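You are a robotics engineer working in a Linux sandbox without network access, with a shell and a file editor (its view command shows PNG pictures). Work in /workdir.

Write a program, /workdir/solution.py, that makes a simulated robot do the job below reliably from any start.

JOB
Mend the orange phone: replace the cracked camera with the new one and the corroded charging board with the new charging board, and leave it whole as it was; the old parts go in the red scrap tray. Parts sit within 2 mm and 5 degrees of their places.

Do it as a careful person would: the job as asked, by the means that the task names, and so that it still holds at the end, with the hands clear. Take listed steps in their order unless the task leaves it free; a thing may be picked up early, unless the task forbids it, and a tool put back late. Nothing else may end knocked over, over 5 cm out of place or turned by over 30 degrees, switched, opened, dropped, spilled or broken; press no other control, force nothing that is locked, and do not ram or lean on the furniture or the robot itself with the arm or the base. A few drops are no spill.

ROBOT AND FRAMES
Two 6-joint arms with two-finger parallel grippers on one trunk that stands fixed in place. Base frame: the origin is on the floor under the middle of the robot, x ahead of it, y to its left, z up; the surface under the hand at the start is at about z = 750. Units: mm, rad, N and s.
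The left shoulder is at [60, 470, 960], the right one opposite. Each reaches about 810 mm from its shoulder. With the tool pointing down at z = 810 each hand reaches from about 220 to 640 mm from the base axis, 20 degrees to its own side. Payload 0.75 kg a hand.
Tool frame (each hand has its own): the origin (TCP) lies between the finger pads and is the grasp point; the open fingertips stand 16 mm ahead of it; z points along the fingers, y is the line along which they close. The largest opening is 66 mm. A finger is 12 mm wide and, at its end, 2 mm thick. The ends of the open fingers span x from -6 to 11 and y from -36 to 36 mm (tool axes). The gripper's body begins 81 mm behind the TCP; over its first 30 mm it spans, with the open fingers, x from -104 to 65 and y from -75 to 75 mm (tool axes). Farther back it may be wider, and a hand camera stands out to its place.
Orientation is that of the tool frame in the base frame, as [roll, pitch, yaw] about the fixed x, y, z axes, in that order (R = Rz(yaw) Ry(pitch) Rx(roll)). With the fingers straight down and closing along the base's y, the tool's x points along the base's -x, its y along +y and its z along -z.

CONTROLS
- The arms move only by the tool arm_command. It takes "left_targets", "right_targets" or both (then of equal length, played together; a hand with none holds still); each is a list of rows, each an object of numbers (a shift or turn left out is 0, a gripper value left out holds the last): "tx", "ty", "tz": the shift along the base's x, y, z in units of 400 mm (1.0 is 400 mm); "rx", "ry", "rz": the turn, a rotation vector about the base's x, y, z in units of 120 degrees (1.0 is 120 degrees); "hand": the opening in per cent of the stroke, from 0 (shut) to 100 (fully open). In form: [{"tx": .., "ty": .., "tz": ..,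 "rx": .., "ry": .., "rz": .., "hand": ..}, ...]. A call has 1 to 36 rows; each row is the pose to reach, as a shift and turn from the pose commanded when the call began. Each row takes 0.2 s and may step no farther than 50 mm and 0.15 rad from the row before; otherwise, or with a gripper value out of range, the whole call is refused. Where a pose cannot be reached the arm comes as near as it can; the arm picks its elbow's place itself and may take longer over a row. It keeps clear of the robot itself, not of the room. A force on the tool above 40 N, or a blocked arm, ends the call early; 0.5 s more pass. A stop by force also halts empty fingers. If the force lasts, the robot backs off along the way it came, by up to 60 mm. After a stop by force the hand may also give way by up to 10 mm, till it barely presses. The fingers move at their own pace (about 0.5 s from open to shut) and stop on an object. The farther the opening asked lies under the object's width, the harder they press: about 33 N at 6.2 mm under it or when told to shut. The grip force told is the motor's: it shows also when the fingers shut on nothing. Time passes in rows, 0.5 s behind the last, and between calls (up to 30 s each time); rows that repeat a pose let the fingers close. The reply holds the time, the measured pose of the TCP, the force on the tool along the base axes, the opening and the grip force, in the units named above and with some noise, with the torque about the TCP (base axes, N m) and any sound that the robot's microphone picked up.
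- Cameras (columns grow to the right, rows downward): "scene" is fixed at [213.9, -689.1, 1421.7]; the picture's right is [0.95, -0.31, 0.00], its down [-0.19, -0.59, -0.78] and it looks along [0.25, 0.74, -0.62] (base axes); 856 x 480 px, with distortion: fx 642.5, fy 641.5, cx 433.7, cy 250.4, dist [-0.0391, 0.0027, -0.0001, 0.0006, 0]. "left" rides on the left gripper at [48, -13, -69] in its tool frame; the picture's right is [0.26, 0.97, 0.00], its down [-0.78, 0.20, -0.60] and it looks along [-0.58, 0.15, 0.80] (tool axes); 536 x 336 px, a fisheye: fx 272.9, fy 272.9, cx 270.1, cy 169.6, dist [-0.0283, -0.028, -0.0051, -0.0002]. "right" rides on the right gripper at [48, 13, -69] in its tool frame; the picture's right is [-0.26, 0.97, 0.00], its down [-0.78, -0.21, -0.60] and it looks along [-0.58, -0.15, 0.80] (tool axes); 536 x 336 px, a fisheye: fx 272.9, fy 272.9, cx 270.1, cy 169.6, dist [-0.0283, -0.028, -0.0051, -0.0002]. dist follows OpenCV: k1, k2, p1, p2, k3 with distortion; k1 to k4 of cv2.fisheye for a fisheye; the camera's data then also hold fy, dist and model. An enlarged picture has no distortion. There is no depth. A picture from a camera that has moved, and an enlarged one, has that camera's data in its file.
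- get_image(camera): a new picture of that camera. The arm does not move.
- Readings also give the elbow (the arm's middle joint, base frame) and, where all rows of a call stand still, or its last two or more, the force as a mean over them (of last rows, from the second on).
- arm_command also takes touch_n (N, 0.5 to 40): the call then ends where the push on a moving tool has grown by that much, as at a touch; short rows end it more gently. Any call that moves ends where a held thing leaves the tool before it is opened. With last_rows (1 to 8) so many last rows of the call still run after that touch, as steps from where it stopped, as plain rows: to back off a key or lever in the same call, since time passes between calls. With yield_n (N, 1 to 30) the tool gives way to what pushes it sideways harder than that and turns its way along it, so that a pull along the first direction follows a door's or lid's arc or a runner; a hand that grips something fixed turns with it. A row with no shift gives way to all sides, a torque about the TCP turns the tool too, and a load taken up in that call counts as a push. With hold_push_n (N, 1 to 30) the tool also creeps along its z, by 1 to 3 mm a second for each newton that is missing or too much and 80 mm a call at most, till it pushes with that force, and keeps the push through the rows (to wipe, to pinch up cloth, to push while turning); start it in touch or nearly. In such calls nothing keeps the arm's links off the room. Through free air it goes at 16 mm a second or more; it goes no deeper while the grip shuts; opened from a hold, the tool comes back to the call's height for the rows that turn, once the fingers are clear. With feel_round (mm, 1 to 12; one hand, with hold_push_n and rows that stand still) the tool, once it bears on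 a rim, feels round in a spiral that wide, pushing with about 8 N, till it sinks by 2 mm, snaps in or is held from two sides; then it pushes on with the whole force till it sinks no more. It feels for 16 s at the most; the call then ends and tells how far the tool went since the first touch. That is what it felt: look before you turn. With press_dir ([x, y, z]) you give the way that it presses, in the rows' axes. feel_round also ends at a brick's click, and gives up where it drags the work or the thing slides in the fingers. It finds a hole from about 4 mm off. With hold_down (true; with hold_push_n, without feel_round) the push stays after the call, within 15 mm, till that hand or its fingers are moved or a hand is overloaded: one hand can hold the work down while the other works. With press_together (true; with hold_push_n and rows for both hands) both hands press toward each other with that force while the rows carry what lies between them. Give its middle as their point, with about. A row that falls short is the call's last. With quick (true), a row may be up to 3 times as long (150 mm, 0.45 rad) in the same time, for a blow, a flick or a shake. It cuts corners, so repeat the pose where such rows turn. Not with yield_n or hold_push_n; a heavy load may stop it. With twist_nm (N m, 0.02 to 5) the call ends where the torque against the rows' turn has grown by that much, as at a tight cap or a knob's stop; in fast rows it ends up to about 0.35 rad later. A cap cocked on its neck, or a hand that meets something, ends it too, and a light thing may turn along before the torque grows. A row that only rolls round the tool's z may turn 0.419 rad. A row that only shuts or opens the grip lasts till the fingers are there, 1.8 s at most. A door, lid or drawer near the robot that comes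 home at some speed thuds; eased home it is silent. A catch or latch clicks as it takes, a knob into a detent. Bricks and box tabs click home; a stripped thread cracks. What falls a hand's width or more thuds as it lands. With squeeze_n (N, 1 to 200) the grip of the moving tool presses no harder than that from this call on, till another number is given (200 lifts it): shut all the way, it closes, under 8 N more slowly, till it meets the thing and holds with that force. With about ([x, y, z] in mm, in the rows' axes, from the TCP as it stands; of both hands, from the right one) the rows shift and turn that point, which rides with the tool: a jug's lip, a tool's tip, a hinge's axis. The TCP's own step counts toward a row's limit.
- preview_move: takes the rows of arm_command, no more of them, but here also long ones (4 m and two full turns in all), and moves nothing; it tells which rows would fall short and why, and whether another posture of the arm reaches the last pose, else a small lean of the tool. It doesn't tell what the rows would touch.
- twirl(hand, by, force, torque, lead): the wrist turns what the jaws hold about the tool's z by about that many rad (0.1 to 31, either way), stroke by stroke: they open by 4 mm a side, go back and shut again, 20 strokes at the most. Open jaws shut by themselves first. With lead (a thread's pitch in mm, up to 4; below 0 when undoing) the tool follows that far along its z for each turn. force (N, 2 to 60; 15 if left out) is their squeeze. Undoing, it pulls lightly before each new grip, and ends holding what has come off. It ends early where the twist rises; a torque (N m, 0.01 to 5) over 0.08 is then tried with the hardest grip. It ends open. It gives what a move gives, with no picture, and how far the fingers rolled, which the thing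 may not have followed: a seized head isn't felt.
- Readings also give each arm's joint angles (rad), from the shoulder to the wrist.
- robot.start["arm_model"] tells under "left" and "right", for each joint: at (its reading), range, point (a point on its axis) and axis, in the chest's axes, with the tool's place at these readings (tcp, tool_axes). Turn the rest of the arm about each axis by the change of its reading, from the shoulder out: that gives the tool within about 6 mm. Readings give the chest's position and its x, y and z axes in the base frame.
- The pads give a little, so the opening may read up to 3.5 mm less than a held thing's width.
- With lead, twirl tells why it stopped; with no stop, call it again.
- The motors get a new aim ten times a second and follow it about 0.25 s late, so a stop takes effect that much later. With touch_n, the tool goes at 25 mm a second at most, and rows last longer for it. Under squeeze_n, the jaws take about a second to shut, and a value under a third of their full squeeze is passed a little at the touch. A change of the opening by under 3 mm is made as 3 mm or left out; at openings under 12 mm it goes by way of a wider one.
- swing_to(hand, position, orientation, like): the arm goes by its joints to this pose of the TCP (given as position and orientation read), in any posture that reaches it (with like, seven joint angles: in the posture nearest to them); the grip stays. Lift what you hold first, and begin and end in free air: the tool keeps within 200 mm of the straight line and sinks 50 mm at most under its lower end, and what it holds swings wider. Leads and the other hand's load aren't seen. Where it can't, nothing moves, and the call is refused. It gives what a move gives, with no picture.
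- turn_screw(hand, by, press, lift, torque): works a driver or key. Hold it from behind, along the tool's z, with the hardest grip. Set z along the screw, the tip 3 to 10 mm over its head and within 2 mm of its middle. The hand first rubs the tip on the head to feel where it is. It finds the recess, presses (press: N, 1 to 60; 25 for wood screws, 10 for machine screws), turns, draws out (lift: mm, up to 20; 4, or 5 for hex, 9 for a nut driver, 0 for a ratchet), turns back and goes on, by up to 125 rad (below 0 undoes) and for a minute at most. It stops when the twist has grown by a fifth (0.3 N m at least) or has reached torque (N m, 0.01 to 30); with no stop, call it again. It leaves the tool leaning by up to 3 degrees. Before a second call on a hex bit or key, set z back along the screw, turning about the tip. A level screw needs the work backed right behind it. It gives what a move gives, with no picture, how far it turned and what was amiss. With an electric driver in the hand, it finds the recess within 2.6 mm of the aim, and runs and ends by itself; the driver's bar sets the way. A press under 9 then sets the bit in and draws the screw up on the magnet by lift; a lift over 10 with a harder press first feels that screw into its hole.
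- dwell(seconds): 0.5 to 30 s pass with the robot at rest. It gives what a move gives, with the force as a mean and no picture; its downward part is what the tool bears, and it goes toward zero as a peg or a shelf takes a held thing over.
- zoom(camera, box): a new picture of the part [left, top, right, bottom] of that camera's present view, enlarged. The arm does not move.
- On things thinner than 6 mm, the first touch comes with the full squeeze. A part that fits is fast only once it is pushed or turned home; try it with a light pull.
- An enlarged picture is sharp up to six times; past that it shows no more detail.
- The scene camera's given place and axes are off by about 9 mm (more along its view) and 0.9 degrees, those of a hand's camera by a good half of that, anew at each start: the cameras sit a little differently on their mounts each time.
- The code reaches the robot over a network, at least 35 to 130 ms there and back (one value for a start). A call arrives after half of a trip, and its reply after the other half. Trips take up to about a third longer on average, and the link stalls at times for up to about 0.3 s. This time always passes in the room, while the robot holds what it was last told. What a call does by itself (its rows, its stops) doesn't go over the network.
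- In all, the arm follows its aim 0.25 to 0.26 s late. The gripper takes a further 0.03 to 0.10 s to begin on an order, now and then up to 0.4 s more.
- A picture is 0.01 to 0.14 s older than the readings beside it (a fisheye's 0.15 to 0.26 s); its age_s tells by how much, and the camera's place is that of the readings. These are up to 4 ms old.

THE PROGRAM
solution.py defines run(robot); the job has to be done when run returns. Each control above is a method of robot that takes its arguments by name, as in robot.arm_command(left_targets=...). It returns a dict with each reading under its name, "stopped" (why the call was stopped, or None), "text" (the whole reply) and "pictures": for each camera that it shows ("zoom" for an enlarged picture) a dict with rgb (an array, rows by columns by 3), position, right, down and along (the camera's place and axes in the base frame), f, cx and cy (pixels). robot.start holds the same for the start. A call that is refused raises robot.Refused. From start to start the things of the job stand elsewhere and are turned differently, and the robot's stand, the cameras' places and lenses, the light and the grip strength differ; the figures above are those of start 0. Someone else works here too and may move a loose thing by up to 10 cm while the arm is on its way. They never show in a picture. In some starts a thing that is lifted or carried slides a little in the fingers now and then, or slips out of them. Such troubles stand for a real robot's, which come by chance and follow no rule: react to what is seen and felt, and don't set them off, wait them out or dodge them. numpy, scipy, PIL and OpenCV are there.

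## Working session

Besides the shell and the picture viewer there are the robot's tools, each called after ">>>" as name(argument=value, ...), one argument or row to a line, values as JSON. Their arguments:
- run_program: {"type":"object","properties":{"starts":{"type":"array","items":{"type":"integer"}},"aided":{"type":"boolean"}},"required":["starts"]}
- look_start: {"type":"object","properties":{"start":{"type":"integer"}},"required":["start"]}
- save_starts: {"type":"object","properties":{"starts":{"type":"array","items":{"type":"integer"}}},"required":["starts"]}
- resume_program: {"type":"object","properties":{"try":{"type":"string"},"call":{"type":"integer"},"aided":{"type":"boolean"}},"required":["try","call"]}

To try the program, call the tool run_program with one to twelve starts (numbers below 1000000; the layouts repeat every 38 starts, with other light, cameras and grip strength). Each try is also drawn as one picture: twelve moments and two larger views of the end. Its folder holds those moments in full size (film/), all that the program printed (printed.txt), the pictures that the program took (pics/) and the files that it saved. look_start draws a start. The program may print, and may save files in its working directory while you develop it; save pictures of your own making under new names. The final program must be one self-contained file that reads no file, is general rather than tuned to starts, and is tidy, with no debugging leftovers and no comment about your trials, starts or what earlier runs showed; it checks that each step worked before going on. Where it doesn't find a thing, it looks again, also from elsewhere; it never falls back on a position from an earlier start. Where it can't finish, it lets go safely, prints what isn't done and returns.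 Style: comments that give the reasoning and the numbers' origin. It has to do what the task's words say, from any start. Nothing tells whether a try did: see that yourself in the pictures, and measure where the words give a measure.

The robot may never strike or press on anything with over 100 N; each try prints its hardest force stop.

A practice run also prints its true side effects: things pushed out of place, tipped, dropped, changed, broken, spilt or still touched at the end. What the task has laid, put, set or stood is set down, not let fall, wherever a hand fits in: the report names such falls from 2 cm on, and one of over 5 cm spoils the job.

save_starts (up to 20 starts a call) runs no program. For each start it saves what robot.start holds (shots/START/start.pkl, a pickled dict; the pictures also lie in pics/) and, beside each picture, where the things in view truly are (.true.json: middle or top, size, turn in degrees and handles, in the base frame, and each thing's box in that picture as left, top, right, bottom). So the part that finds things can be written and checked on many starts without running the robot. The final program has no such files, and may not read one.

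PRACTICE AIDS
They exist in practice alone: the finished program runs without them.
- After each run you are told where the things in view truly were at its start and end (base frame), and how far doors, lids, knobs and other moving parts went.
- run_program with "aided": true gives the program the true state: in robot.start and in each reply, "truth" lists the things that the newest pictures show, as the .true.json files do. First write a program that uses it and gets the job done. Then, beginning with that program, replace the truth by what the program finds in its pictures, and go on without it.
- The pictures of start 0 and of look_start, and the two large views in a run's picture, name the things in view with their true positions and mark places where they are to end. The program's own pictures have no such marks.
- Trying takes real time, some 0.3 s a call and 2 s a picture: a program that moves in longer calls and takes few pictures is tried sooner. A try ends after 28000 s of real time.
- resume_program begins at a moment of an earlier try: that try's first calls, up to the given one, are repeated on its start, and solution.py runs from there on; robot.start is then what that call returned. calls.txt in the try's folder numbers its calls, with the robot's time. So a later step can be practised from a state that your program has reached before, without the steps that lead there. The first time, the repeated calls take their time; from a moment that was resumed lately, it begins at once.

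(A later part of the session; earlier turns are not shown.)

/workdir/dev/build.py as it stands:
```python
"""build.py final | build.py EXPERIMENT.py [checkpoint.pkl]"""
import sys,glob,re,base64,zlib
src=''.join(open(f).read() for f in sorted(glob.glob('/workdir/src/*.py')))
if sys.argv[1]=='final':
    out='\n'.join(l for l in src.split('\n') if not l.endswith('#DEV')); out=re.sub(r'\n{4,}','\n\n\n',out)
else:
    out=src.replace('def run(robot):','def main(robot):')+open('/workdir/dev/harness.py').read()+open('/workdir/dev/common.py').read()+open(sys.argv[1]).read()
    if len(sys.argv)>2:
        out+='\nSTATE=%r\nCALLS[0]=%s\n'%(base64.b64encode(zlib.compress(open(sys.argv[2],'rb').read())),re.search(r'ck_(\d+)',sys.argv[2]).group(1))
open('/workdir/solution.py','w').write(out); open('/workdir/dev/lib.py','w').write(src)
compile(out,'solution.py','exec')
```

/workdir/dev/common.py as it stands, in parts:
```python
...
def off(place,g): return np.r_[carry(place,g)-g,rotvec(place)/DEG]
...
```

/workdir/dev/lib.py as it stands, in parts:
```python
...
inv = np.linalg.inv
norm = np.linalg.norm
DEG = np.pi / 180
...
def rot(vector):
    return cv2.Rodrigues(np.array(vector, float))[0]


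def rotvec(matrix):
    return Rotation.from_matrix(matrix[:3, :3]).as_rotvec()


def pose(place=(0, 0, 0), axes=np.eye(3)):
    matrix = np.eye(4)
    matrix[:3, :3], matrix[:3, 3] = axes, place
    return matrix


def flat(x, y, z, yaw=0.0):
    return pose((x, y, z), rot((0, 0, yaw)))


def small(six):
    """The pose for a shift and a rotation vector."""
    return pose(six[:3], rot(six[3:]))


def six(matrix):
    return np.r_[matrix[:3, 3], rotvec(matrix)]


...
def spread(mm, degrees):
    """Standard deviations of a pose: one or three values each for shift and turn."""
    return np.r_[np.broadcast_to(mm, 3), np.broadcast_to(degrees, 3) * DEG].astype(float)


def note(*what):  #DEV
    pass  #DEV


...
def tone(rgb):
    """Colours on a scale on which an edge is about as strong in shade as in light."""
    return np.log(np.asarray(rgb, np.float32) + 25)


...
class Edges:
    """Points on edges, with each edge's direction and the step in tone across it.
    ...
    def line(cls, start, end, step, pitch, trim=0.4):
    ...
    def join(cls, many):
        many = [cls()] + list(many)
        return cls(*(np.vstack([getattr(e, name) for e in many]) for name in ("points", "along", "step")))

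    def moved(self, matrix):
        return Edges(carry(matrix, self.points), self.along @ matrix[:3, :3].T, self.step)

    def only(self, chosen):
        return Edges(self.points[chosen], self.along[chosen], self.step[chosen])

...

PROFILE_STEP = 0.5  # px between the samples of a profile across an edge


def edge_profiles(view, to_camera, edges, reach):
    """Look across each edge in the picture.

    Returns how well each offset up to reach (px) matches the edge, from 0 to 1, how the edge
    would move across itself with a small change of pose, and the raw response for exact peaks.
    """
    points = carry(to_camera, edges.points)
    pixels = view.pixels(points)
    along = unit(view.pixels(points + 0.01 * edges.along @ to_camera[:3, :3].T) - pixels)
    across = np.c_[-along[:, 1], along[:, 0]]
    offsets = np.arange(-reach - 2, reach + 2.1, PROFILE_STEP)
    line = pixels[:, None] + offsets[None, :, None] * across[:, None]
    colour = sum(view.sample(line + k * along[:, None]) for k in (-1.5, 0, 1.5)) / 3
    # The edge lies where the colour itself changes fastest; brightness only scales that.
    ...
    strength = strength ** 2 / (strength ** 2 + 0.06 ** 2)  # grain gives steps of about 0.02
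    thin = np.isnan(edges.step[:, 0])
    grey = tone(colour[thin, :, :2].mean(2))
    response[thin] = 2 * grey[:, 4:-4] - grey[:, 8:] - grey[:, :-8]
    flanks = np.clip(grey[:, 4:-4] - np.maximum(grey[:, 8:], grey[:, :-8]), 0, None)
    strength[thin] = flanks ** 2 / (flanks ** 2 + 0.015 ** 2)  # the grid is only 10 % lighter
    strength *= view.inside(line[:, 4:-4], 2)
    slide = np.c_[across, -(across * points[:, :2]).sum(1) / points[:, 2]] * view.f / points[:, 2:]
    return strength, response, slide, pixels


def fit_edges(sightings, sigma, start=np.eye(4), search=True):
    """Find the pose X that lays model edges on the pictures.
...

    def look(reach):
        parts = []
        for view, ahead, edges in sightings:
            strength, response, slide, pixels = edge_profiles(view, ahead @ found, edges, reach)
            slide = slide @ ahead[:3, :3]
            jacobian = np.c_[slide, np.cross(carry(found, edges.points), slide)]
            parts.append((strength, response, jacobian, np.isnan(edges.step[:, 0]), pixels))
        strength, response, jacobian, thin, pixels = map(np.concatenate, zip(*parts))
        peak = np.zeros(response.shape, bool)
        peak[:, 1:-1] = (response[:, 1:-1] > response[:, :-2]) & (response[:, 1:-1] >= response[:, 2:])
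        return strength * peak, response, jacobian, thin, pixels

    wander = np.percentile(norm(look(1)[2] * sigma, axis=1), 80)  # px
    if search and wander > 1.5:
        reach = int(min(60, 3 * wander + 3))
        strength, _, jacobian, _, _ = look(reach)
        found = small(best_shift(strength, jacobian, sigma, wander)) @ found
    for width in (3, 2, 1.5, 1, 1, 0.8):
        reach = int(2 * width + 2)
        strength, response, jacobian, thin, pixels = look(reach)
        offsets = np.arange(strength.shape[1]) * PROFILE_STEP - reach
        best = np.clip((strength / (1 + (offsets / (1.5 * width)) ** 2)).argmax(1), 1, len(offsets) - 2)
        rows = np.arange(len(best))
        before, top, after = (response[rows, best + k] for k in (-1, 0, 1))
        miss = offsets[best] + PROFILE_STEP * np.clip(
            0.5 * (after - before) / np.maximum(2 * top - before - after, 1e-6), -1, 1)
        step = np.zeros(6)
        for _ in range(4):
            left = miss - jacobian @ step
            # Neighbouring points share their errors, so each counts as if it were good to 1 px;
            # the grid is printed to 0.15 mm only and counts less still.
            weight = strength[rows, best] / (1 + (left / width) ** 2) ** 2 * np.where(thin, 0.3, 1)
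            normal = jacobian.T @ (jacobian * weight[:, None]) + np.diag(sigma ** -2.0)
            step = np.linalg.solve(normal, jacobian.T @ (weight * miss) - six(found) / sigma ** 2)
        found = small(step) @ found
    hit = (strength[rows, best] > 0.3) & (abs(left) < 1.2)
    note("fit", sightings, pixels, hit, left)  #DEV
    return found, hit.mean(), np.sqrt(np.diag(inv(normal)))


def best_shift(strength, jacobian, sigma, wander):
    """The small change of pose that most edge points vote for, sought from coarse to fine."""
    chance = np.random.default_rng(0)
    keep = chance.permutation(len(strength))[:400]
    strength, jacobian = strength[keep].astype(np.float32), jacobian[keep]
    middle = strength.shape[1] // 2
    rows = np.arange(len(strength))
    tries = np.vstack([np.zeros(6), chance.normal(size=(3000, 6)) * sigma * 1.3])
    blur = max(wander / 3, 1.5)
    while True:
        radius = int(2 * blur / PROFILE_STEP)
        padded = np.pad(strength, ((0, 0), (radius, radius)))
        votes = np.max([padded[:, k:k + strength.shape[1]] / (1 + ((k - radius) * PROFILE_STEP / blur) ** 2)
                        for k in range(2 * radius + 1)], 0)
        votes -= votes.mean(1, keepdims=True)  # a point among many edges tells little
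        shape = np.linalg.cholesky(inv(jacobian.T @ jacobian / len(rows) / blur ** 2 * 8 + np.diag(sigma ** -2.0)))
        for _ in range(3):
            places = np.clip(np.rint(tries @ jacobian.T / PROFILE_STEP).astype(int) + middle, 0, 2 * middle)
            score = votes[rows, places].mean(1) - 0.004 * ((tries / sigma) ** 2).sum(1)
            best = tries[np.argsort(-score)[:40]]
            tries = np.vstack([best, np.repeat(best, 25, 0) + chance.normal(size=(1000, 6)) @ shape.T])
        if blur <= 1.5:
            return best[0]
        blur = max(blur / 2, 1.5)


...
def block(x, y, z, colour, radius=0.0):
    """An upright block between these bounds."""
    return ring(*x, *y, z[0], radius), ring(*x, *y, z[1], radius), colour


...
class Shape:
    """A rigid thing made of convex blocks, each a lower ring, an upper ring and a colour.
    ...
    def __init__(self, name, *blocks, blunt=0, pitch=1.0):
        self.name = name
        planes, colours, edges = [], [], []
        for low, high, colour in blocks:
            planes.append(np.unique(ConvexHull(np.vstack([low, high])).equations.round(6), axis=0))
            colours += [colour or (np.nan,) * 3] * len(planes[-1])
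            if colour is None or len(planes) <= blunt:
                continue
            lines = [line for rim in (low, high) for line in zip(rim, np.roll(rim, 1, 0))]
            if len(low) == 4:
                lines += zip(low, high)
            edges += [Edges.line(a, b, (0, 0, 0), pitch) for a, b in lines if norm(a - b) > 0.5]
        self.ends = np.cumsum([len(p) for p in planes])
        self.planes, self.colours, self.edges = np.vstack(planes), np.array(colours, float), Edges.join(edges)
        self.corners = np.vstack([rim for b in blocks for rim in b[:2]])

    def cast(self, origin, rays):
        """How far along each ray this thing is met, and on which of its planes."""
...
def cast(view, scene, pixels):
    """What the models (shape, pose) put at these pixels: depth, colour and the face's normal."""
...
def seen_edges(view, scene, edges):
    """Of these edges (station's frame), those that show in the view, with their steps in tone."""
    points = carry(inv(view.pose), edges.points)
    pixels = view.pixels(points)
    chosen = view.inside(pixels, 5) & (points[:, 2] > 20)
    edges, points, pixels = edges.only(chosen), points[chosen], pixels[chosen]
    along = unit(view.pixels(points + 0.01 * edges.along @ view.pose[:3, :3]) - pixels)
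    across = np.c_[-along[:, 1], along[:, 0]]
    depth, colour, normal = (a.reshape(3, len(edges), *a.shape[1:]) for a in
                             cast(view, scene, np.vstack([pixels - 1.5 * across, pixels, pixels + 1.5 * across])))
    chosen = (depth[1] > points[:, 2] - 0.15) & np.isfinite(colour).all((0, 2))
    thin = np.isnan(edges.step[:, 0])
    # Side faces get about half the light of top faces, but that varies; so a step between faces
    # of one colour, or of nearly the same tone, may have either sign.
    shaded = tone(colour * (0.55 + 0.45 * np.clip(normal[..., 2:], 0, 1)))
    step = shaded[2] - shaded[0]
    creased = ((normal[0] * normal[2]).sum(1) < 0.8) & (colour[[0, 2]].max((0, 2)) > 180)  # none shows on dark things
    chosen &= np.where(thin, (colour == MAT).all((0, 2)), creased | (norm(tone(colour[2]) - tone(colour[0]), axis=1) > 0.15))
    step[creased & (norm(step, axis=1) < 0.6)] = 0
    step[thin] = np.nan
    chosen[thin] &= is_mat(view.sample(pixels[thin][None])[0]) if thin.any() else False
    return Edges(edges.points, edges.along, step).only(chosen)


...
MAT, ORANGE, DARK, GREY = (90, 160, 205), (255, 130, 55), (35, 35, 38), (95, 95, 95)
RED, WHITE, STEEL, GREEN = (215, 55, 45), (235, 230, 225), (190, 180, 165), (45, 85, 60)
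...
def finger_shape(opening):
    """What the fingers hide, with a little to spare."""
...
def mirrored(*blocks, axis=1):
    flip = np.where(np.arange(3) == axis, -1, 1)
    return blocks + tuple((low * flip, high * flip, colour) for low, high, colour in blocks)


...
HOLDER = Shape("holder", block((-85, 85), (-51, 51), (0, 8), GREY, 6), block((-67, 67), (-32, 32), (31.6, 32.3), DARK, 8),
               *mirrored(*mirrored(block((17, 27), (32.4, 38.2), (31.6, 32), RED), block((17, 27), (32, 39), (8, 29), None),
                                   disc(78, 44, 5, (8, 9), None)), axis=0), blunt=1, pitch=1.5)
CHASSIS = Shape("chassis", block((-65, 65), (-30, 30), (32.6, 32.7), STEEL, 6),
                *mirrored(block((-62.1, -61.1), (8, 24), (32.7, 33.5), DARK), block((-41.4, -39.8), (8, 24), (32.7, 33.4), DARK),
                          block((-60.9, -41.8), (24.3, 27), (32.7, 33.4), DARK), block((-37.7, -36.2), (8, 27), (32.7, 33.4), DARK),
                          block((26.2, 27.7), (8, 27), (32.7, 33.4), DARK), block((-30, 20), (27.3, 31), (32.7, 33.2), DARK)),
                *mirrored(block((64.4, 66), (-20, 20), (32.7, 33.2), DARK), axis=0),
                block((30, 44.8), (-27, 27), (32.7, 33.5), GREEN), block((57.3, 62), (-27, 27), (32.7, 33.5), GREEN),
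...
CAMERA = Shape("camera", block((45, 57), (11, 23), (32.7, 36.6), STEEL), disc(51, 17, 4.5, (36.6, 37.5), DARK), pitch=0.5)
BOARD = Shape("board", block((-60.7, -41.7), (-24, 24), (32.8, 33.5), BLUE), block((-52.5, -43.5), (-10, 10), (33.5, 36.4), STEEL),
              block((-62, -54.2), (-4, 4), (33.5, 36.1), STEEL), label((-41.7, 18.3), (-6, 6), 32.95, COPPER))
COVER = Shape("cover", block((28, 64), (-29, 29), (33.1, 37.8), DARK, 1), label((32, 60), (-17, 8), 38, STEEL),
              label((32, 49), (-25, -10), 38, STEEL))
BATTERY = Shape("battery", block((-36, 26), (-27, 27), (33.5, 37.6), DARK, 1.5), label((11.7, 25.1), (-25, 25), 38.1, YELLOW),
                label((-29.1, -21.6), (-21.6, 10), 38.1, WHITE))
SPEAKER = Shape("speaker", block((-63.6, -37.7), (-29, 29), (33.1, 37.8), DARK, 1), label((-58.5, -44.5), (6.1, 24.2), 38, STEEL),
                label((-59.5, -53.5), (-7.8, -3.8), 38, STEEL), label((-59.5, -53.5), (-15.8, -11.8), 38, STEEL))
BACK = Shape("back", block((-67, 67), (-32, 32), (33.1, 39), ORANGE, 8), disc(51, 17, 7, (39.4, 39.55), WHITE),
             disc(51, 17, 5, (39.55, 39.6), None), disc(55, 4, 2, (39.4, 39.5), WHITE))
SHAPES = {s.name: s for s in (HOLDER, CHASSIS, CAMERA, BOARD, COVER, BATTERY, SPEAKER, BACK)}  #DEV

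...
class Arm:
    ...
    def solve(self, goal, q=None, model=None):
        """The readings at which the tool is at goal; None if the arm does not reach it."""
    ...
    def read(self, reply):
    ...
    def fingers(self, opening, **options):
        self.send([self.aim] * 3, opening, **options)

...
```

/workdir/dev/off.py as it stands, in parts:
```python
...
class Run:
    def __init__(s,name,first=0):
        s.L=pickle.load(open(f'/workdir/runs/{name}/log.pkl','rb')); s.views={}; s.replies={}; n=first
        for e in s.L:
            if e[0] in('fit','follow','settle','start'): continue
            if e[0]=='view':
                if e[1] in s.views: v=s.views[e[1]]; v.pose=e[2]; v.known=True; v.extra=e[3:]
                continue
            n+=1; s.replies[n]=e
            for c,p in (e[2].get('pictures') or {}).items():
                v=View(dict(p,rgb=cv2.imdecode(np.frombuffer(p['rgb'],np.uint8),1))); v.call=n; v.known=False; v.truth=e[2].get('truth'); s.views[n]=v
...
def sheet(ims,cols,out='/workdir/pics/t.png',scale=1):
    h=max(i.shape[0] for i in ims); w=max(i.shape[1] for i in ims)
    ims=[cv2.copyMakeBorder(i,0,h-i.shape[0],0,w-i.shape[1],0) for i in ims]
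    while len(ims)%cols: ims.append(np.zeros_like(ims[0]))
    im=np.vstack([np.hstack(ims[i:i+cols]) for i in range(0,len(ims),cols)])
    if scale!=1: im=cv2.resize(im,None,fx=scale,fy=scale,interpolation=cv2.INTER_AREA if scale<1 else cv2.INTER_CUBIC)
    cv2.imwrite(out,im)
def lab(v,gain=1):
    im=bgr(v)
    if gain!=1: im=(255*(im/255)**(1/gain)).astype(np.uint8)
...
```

```bash
cd /workdir && git add -A src dev >/dev/null 2>&1; git commit -qm "exploration" ; python3 - <<'E'
s=open('src/c_vision.py').read()
s=s.replace('''    Returns how well each offset up to reach (px) matches the edge, from 0 to 1, how the edge
    would move across itself with a small change of pose, and the raw response for exact peaks.
''','''    Returns for each offset up to reach (px) how well it matches the edge, from 0 to 1, the raw
    response for exact peaks and which side is lighter; then how the edge would move across
    itself with a shift of its point, and where it is in the picture.
''')
s=s.replace("    return strength, response, slide, pixels\n","    return strength, response, np.tanh(change.mean(2) / 0.3) * ~thin[:, None], slide, pixels\n")
a=s.index("    def look(reach):"); b=s.index("def best_shift")
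s=s[:a]+'''    def look(reach):
        parts = []
        for view, ahead, edges in sightings:
            strength, response, lighter, slide, pixels = edge_profiles(view, ahead @ found, edges, reach)
            slide = slide @ ahead[:3, :3]
            jacobian = np.c_[slide, np.cross(carry(found, edges.points), slide)]
            parts.append((strength, response, jacobian, lighter, np.isnan(edges.step[:, 0]), pixels))
        strength, response, *rest = map(np.concatenate, zip(*parts))
        peak = np.zeros(response.shape, bool)
        peak[:, 1:-1] = (response[:, 1:-1] > response[:, :-2]) & (response[:, 1:-1] >= response[:, 2:])
        return strength * peak, response, *rest

    wander = np.percentile(norm(look(1)[2] * sigma, axis=1), 80)  # px
    if search and wander > 1.5:
        strength, _, jacobian, *_ = look(int(min(60, 3 * wander + 3)))
        found = small(best_shift(strength, jacobian, sigma, wander)) @ found
    firmness = np.r_[sigma, BLOOM] ** -2.0
    for width in (3, 2, 1.5, 1, 1, 0.8):
        reach = int(2 * width + 2)
        strength, response, jacobian, lighter, thin, pixels = look(reach)
        offsets = np.arange(strength.shape[1]) * PROFILE_STEP - reach
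        best = np.clip((strength / (1 + (offsets / (1.5 * width)) ** 2)).argmax(1), 1, len(offsets) - 2)
        rows = np.arange(len(best))
        before, top, after = (response[rows, best + k] for k in (-1, 0, 1))
        miss = offsets[best] + PROFILE_STEP * np.clip(
            0.5 * (after - before) / np.maximum(2 * top - before - after, 1e-6), -1, 1)
        jacobian, step = np.c_[jacobian, -lighter[rows, best]], np.zeros(7)
        for _ in range(4):
            left = miss - jacobian @ step
            # Neighbouring points share their errors, so each counts as if it were good to 1 px;
            # the grid is printed to 0.15 mm only and counts less still.
            weight = strength[rows, best] / (1 + (left / width) ** 2) ** 2 * np.where(thin, 0.3, 1)
            normal = jacobian.T @ (jacobian * weight[:, None]) + np.diag(firmness)
            step = np.linalg.solve(normal, jacobian.T @ (weight * miss) - np.r_[six(found), 0] * firmness)
        found = small(step[:6]) @ found
    hit = (strength[rows, best] > 0.3) & (abs(left) < 1.3)
    note("fit", sightings, pixels, hit, left, step[6])  #DEV
    return found, hit.mean(), np.sqrt(np.diag(inv(normal)))[:6]


'''+s[b:]
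s=s.replace("PROFILE_STEP = 0.5  # px between the samples of a profile across an edge\n","PROFILE_STEP = 0.5  # px between the samples of a profile across an edge\nBLOOM = 0.3  # px; light spills over an edge by about this much, which the fit must not take for nearness\n")
open('src/c_vision.py','w').write(s)

s=open('src/c_wshapes.py').read()
s=s.replace('''        self.corners = np.vstack([rim for b in blocks for rim in b[:2]])
''','''        self.blocks = [np.vstack(b[:2]) for b in blocks]
        self.corners = np.vstack(self.blocks)
        low, high = self.corners.min(0), self.corners.max(0)
        self.foot = np.r_[(low + high)[:2] / 2, low[2]]  # the middle of its underside
        self.top, self.radius = high[2], norm((high - low)[:2]) / 2
        self.sole = Edges.join(Edges.line(a, b, (0, 0, 0), 4.0, 0) for low, _, _ in blocks if low[0, 2] < self.foot[2] + 0.5
                               for a, b in zip(low, np.roll(low, 1, 0))).points
        self.rims = [high for _, high, colour in blocks if colour]
''')
a=s.index("    # Side faces get about half"); b=s.index("    step[thin] = np.nan")
s=s[:a]+'''    # Side faces get about half the light of top faces, but that varies, most of all on metal;
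    # so a step between faces of steel, or from a light thing to the ground, may have either sign.
    shaded = tone(colour * (0.55 + 0.45 * np.clip(normal[..., 2:], 0, 1)))
    step = shaded[2] - shaded[0]
    sides = colour[[0, 2]]
    creased = ((normal[0] * normal[2]).sum(1) < 0.8) & (sides == STEEL).all((0, 2))
    chosen &= np.where(thin, (colour == MAT).all((0, 2)), creased | (norm(tone(colour[2]) - tone(colour[0]), axis=1) > 0.15))
    step[creased | (sides == MAT).all(2).any(0) & ~(sides == DARK).all(2).any(0)] = 0
'''+s[b:]
s+='''

class Relief:
    """How high the modelled things stand over each square millimetre round a place."""

    def __init__(self, scene, middle, margin=0):
        self.corner = np.round(middle[:2]) - 400
        heights = np.zeros((800, 800), np.float32)
        for corners in sorted((carry(place, b) for shape, place in scene for b in shape.blocks), key=lambda c: c[:, 2].max()):
            cv2.fillConvexPoly(heights, cv2.convexHull(np.rint(corners[:, :2] - self.corner).astype(np.int32)), corners[:, 2].max())
        self.heights = cv2.dilate(heights, cv2.getStructuringElement(cv2.MORPH_ELLIPSE, (2 * margin + 1,) * 2))

    def __call__(self, points):
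        cells = np.clip(points[..., :2] - self.corner + 0.5, 0, 799).astype(int)
        return self.heights[cells[..., 1], cells[..., 0]]

    def gap(self, points):
        """By how much the points could sink before one of them touches."""
        return (points[..., 2] - self(points)).min(-1)


# ---------------------------------------------------------------- finding a thing anywhere

def probes(shape, reach):
    """Pairs of points just inside and outside each patch of colour on the thing's top."""
    inner, outer = [], []
    for rim in shape.rims:
        around = Edges.join(Edges.line(a, b, (0, 0, 0), 0.25, 0) for a, b in zip(rim, np.roll(rim, -1, 0)))
        around = around.only(np.linspace(0, len(around), 8 + int(len(around) / 16 / reach), endpoint=False).astype(int))
        inward = np.cross((0, 0, 1), around.along)
        inner.append(around.points + inward * min(reach, np.ptp(rim, axis=0)[:2].min() / 2.5))
        outer.append(around.points - inward * reach)
    pairs = np.stack([np.vstack(inner), np.vstack(outer)])
    above = shape.foot + (0, 0, 1e5)
    depth, plane = shape.cast(above, pairs.reshape(-1, 3) - above)
    inside, outside = np.where(np.isfinite(depth)[:, None], shape.colours[plane], -1).reshape(pairs.shape)
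    chosen = np.isfinite(inside + outside).all(1) & (inside != outside).any(1)
    return pairs[:, chosen] - shape.foot, inside[chosen]


def likely_places(view, shape, middle, radius, relief, hidden, tilts=((0, 0, 0),), raised=0.0):
    """Where within the radius the thing might lie, the likeliest first, as (score, pose).

    Every place and turn is tried on a lattice, resting on the relief. A pair of probes scores
    if the inner one is nearer to the patch's colour than the outer one: that holds in any light.
    """
    reach = np.clip(shape.radius / 13, 1.3, 5)
    pairs, colours = probes(shape, reach)
    palette, kinds = np.unique(colours, axis=0, return_inverse=True)
    picture = np.pad(tone(view.soft), ((1, 1), (1, 1), (0, 0)), constant_values=np.nan)
    for corners in hidden:
        cv2.fillConvexPoly(picture, cv2.convexHull(np.rint(view.pixels(corners) + 1).astype(np.int32)), (np.nan,) * 3)
    unlike = picture - tone(palette)[:, None, None]
    unlike = norm(unlike - 0.6 * unlike.mean(3, keepdims=True), axis=3)  # brightness counts less than hue
    to_camera = inv(view.pose)

    def scores(turned, feet):
        points = (turned @ to_camera[:3, :3].T).astype(np.float32) + carry(to_camera, feet).astype(np.float32)[:, None, None]
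        cells = np.clip(view.pixels(points) + 1.5, 0, np.array(picture.shape[1::-1]) - 1).astype(np.int32)
        found = unlike[kinds.ravel(), cells[..., 1], cells[..., 0]]
        return np.nan_to_num(np.clip((found[:, 1] - found[:, 0]) / 0.2, -1, 1), nan=0.2).mean(1)

    steps = np.arange(-radius, radius + reach, 1.4 * reach)
    lattice = np.stack(np.meshgrid(steps, steps, [0]), -1).reshape(-1, 3)
    lattice = lattice[norm(lattice, axis=1) < radius + reach] + (*middle[:2], 0)
    lattice = lattice[view.inside(view.pixels(carry(to_camera, lattice)), -60)]
    sole = (shape.sole - shape.foot)[::1 + len(shape.sole) // 16] * 0.8
    tries = []
    for tilt in tilts if len(lattice) else ():
        for yaw in np.linspace(0, 2 * np.pi, int(4.5 * shape.radius / reach), endpoint=False):
            axes = rot((0, 0, yaw)) @ rot(tilt)
            feet = lattice - relief.gap(lattice[:, None] + sole @ axes.T)[:, None] * (0, 0, 1)
            feet[:, 2] = np.maximum(feet[:, 2], raised)
            score = scores(pairs @ axes.T, feet)
            tries += [(score[k], feet[k], axes) for k in np.argsort(-score)[:4]]
    chance, places = np.random.default_rng(0), []
    tries.sort(key=lambda t: -t[0])
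    for _ in range(12):
        if not tries:
            break
        score, foot, axes = tries[0]
        tries = [t for t in tries if norm(t[1] - foot) > 4 * reach or norm(t[2] - axes) > 0.5]
        for size in (1, 1, 0.6, 0.6, 0.3):  # the middle of the best among nearby poses
            swing = reach / shape.radius
            nudges = size * chance.normal(size=(200, 6)) * ((reach,) * 2 + (1,) + (2 * swing * (len(tilts) > 1),) * 2 + (swing,))
            turns = Rotation.from_rotvec(nudges[:, 3:]).as_matrix() @ axes
            near = scores(np.einsum("kij,abj->kabi", turns, pairs), foot + nudges[:, :3])
            best = np.argsort(-near)[:10]
            score, foot, axes = near[best].mean(), foot + nudges[best, :3].mean(0), rot(nudges[best, 3:].mean(0)) @ axes
        places.append((score, pose(foot, axes) @ pose(-shape.foot)))
    return sorted(places, key=lambda p: -p[0])


def measure(views, scene, shape, place, sigma, about=None):
    """Fit a thing, expected within sigma (its own axes) of a place: its pose and share of edges."""
    about = pose(shape.foot if about is None else about)
    for search in (True, False):
        frame, edges = place @ about, shape.edges.moved(place)
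        sightings = [(view, inv(view.pose) @ frame, seen_edges(view, scene + [view.fingers, (shape, place)], edges).moved(inv(frame)))
                     for view in views]
        found, share, _ = fit_edges(sightings, sigma, search=search)
        place = frame @ found @ inv(about)
    return place, share * min(1, sum(len(s[2]) for s in sightings) / 30)
'''
open('src/c_wshapes.py','w').write(s)
m=open('src/c_xmodel.py').read()
m=m.replace('SHAPES = {s.name: s for s in (HOLDER, CHASSIS, CAMERA, BOARD, COVER, BATTERY, SPEAKER, BACK)}','''TRAY = Shape("tray", block((-46, 46), (-58, 58), (0, 4), RED), *mirrored(block((-43, 43), (57.5, 61.6), (0, 19.5), RED)),
             *mirrored(block((45.5, 49.6), (-55, 55), (0, 19.5), RED), *mirrored(block((42, 50), (54, 62), (0, 19.5), None)), axis=0), pitch=2.0)
SHAPES = {s.name: s for s in (HOLDER, CHASSIS, CAMERA, BOARD, COVER, BATTERY, SPEAKER, BACK, TRAY)}''')
open('src/c_xmodel.py','w').write(m)
o=open('dev/off.py').read()
o=o.replace("v.extra=e[3:]","v.extra=e[3:]; v.fingers=(finger_shape(e[4]),e[3])")
o+='''
I4=np.eye(4); LAST={}
import lib
def _note(kind,*a):
    if kind=='fit': LAST['fit']=a
lib.note=_note
def drawfit(k=1,gain=1.2,crop=None):
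    S,pix,hit,left,bl=LAST['fit']; out=[]; n=0
    for v,_,e in S:
        im=lab(v,gain); im=cv2.resize(im,None,fx=k,fy=k,interpolation=cv2.INTER_CUBIC)
        for p,h in zip(pix[n:n+len(e)],hit[n:n+len(e)]):
            q=((p+.5)*k-.5).round().astype(int)
            if 0<=q[0]<im.shape[1] and 0<=q[1]<im.shape[0]: im[q[1],q[0]]=(0,255,0) if h else (255,0,255)
        if crop:
            c=np.clip((pix[n:n+len(e)].mean(0)*k).astype(int)-crop//2,0,im.shape[0]-crop); im=im[c[1]:c[1]+crop,c[0]:c[0]+crop]
        n+=len(e); out.append(im)
    return out
def hidden(v): return [carry(inv(v.pose)@v.fingers[1],b) for b in v.fingers[0].blocks]
'''
open('dev/off.py','w').write(o)
E
python3 dev/build.py dev/x6.py; cat > dev/t.py <<'E'
from off import *
import time
R=Run('012_start4',183); R0=Run('010_start4'); R1=Run('011_start4')
F=[(HOLDER,I4),(CHASSIS,I4)]; ims=[]
def test(R,ks,shape,place,scene,g):
    for k in ks:
        out=[]
        for b in (1e-3,.3):
            lib.BLOOM=b
            p,sh=measure([R.views[k]],scene,shape,place,spread(2,2),g); out.append('%s %.2f b %.2f'%((np.r_[carry(p,g)-carry(place,g),rotvec(p)/DEG]).round(1),sh,LAST['fit'][4]))
        print(shape.name,k,*out)
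        if len(ims)<12 and k in ks[:3]: ims.append(drawfit(2,crop=330)[0])
test(R,(190,194,198,202,189),CAMERA,flat(-100,127.7,-21.7),F,np.array([51,17,35.]))
test(R,(238,241,237),CAMERA,I4,F,np.array([51,17,35.])); test(R1,(550,572),CAMERA,I4,F,np.array([51,17,35.]))
test(R,(205,209,213,206),BOARD,flat(-88.4,144.7,-21.8),F,np.array([-48,0,35.]))
test(R,(262,265,256),BOARD,I4,F,np.array([-48,0,35.]))
sheet(ims,4)
E
python3 dev/t.py
```

```text
camera 190 [ 0.7 -0.  -1.1 -1.6  3.2 -0.6] 0.93 b -0.00 [ 0.7 -0.  -1.  -1.6  3.2 -0.6] 0.95 b -0.05
camera 194 [ 0.9 -0.  -0.6 -0.6  1.3 -0.5] 0.95 b -0.00 [ 0.6 -0.  -0.3 -0.5  1.  -0.5] 0.97 b -0.23
camera 198 [ 0.5  0.4 -1.3 -0.6  1.6  0.3] 0.95 b -0.00 [ 0.4  0.2 -1.  -1.1  1.5  0.3] 0.97 b -0.40
camera 202 [ 0.1 -0.1  0.4  2.8 -2.4  0.7] 0.90 b 0.00 [ 0.1 -0.1  0.2  2.8 -2.5  0.7] 0.89 b 0.11
camera 189 [ 1.3 -0.5 -2.6 -3.1  1.4 -1. ] 0.96 b -0.00 [ 1.  -0.4 -2.  -2.9  0.1 -0.8] 0.96 b -0.37
camera 238 [ 1.3 -0.3 -2.1 -2.5  0.2 -0.3] 0.95 b -0.00 [ 1.1 -0.3 -1.7 -1.  -0.5 -0.3] 0.98 b -0.40
camera 241 [ 0.5 -0.  -0.6 -0.2  2.4 -0.3] 0.98 b -0.00 [ 0.3 -0.1 -0.3  0.2  1.4  0. ] 0.98 b -0.37
camera 237 [ 1.  -0.3 -1.8 -1.4 -1.9 -0.3] 1.00 b -0.00 [ 1.1 -0.4 -1.9 -1.3 -1.7 -0.2] 1.00 b -0.29
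camera 550 [ 1.3 -0.3 -2.5 -3.  -0.2 -0.6] 0.96 b -0.00 [ 1.1 -0.3 -2.1 -1.4 -1.3 -0.3] 1.00 b -0.38
camera 572 [-0.4  0.1  1.  -0.5  4.1 -0.6] 0.90 b -0.00 [ 0.4 -0.1 -0.5 -0.2  1.  -1.1] 0.96 b -0.38
board 205 [ 0.5 -0.2 -0.4 -0.4 -0.5 -0. ] 0.94 b 0.00 [ 0.7 -0.2 -0.7 -0.3 -0.6 -0. ] 0.93 b 0.16
board 209 [ 0.4 -0.1 -0.7  1.2 -0.5 -0.1] 0.97 b -0.00 [ 0.4 -0.1 -0.8  1.1 -0.5 -0.1] 0.98 b -0.17
board 213 [ 0.4 -0.4 -0.9 -0.7 -0.1 -0.1] 0.96 b 0.00 [ 0.4 -0.5 -1.  -0.8 -0.1 -0.1] 0.96 b 0.07
board 206 [ 0.5 -0.  -0.3 -1.5 -1.8  0. ] 0.77 b 0.00 [ 0.7 -0.1 -0.5 -0.6  0.7 -0.1] 0.80 b 0.52
board 262 [ 0.  -0.2  0.3  1.9 -0.8  0.8] 0.68 b -0.00 [ 0.1 -0.1  0.1  0.9 -0.3  0.5] 0.74 b -0.38
board 265 [ 0.1  0.3  0.2 -1.3  0.2 -0.2] 0.65 b -0.00 [ 0.1  0.3  0.1 -1.5  0.9 -0.7] 0.57 b -0.20
board 256 [ 0.8 -0.2 -1.6  0.1  0.9  0.3] 0.89 b 0.00 [-0.1 -0.1  0.6  1.5 -1.2  0.4] 0.50 b -0.24bash: git: command not found
```

View /workdir/pics/t.png

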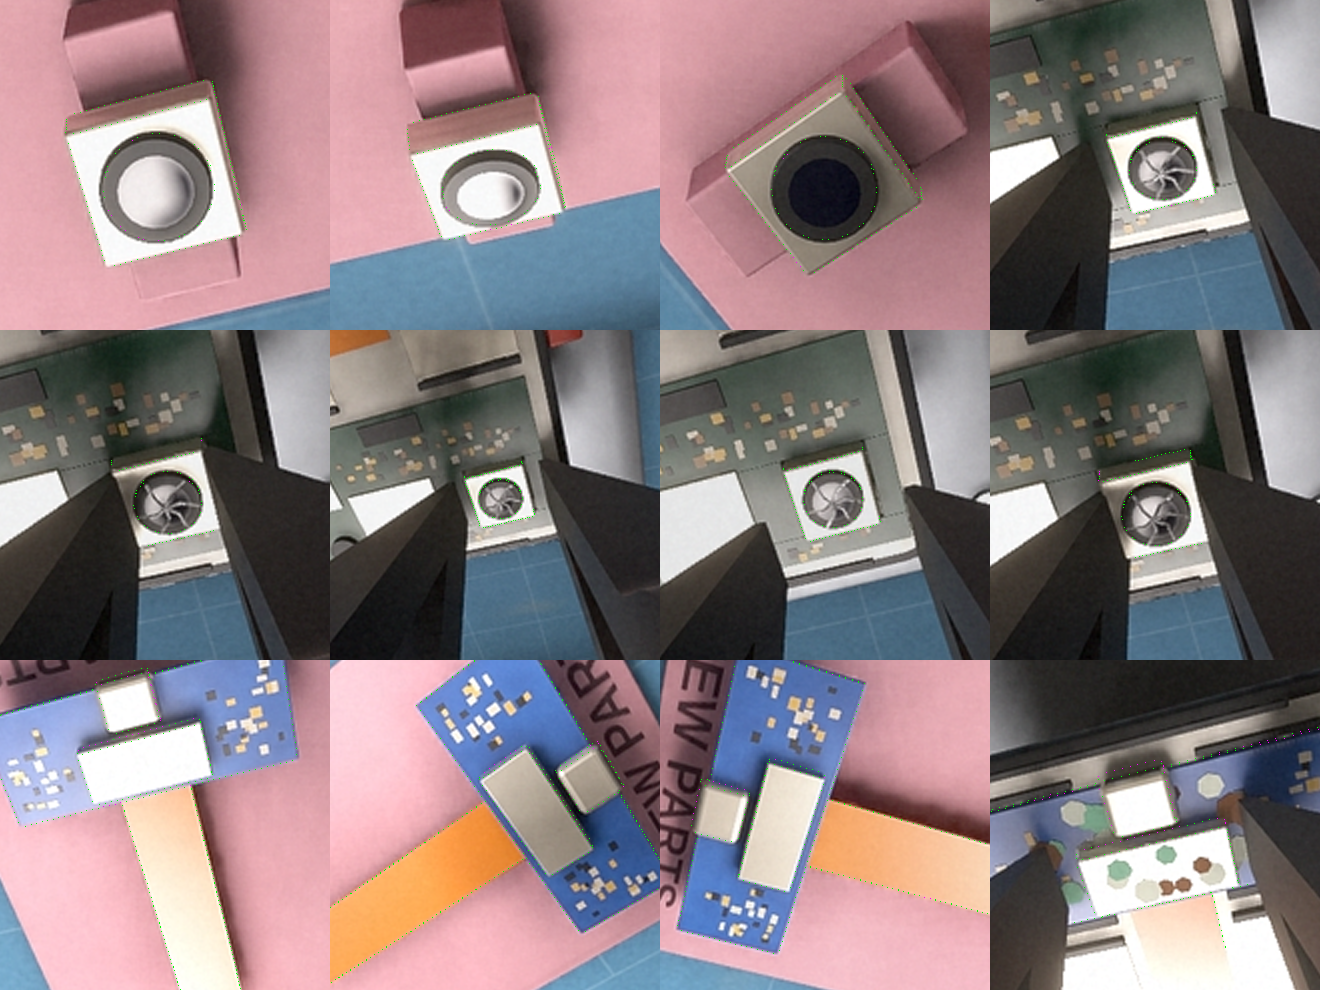

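```bash
cd /workdir; ls; ls src dev; wc -l src/* dev/*.py; cat src/a_head.py
```

```text
dev
pics
runs
shots
solution.py
src
start0
dev:
an1.py
ba.py
ba2.py
base.py
build.py
common.py
fingerba.py
harness.py
kin.py
lib.py
mont.py
off.py
plot.py
spec.pkl
spec.py
spec2.pkl
sum4.py
sum6.py
t.py
vis.py
x1.py
x2.py
x3.py
x4.py
x5.py
x6.py

src:
a_head.py
c_vision.py
c_wshapes.py
c_xmodel.py
d_arm.py
e_hand.py
    81 src/a_head.py
   252 src/c_vision.py
   210 src/c_wshapes.py
    82 src/c_xmodel.py
   236 src/d_arm.py
    49 src/e_hand.py
    29 dev/an1.py
    96 dev/ba.py
    24 dev/ba2.py
    44 dev/base.py
    11 dev/build.py
    62 dev/common.py
    55 dev/fingerba.py
    69 dev/harness.py
    25 dev/kin.py
   910 dev/lib.py
    11 dev/mont.py
    56 dev/off.py
    14 dev/plot.py
    14 dev/spec.py
     8 dev/sum4.py
    12 dev/sum6.py
    17 dev/t.py
    85 dev/vis.py
    24 dev/x1.py
    16 dev/x2.py
    12 dev/x3.py
    44 dev/x4.py
    14 dev/x5.py
    54 dev/x6.py
  2616 total
"""Mend the orange phone."""
import cv2
import numpy as np
from scipy.optimize import least_squares
from scipy.spatial import ConvexHull
from scipy.spatial.transform import Rotation


class Trouble(Exception):
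    """A step did not work and could not be put right."""


# ---------------------------------------------------------------- poses

inv = np.linalg.inv
norm = np.linalg.norm
DEG = np.pi / 180
DOWN = np.diag([-1.0, 1.0, -1.0])  # tool axes with the fingers straight down


def rot(vector):
    return cv2.Rodrigues(np.array(vector, float))[0]


def rotvec(matrix):
    return Rotation.from_matrix(matrix[:3, :3]).as_rotvec()


def pose(place=(0, 0, 0), axes=np.eye(3)):
    matrix = np.eye(4)
    matrix[:3, :3], matrix[:3, 3] = axes, place
    return matrix


def flat(x, y, z, yaw=0.0):
    return pose((x, y, z), rot((0, 0, yaw)))


def small(six):
    """The pose for a shift and a rotation vector."""
    return pose(six[:3], rot(six[3:]))


def six(matrix):
    return np.r_[matrix[:3, 3], rotvec(matrix)]


def gap(goal, now):
    """Shift and turn from one pose to another, in the axes that both are given in."""
    return np.r_[goal[:3, 3] - now[:3, 3], rotvec(goal[:3, :3] @ now[:3, :3].T)]


def shifted(start, by):
    """The pose moved by a shift (and a turn about its own origin)."""
    by = np.r_[by, 0, 0, 0][:6]
    return pose(start[:3, 3] + by[:3], rot(by[3:]) @ start[:3, :3])


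def carry(matrix, points):
    return np.asarray(points, float) @ matrix[:3, :3].T + matrix[:3, 3]


def yaw_of(matrix):
    return np.arctan2(matrix[1, 0], matrix[0, 0])


def tilt_of(matrix):
    return np.arccos(np.clip(matrix[2, 2], -1, 1))


def unit(vectors):
    return vectors / np.maximum(norm(vectors, axis=-1, keepdims=True), 1e-9)


def spread(mm, degrees):
    """Standard deviations of a pose: one or three values each for shift and turn."""
    return np.r_[np.broadcast_to(mm, 3), np.broadcast_to(degrees, 3) * DEG].astype(float)


def note(*what):  #DEV
    pass  #DEV
```

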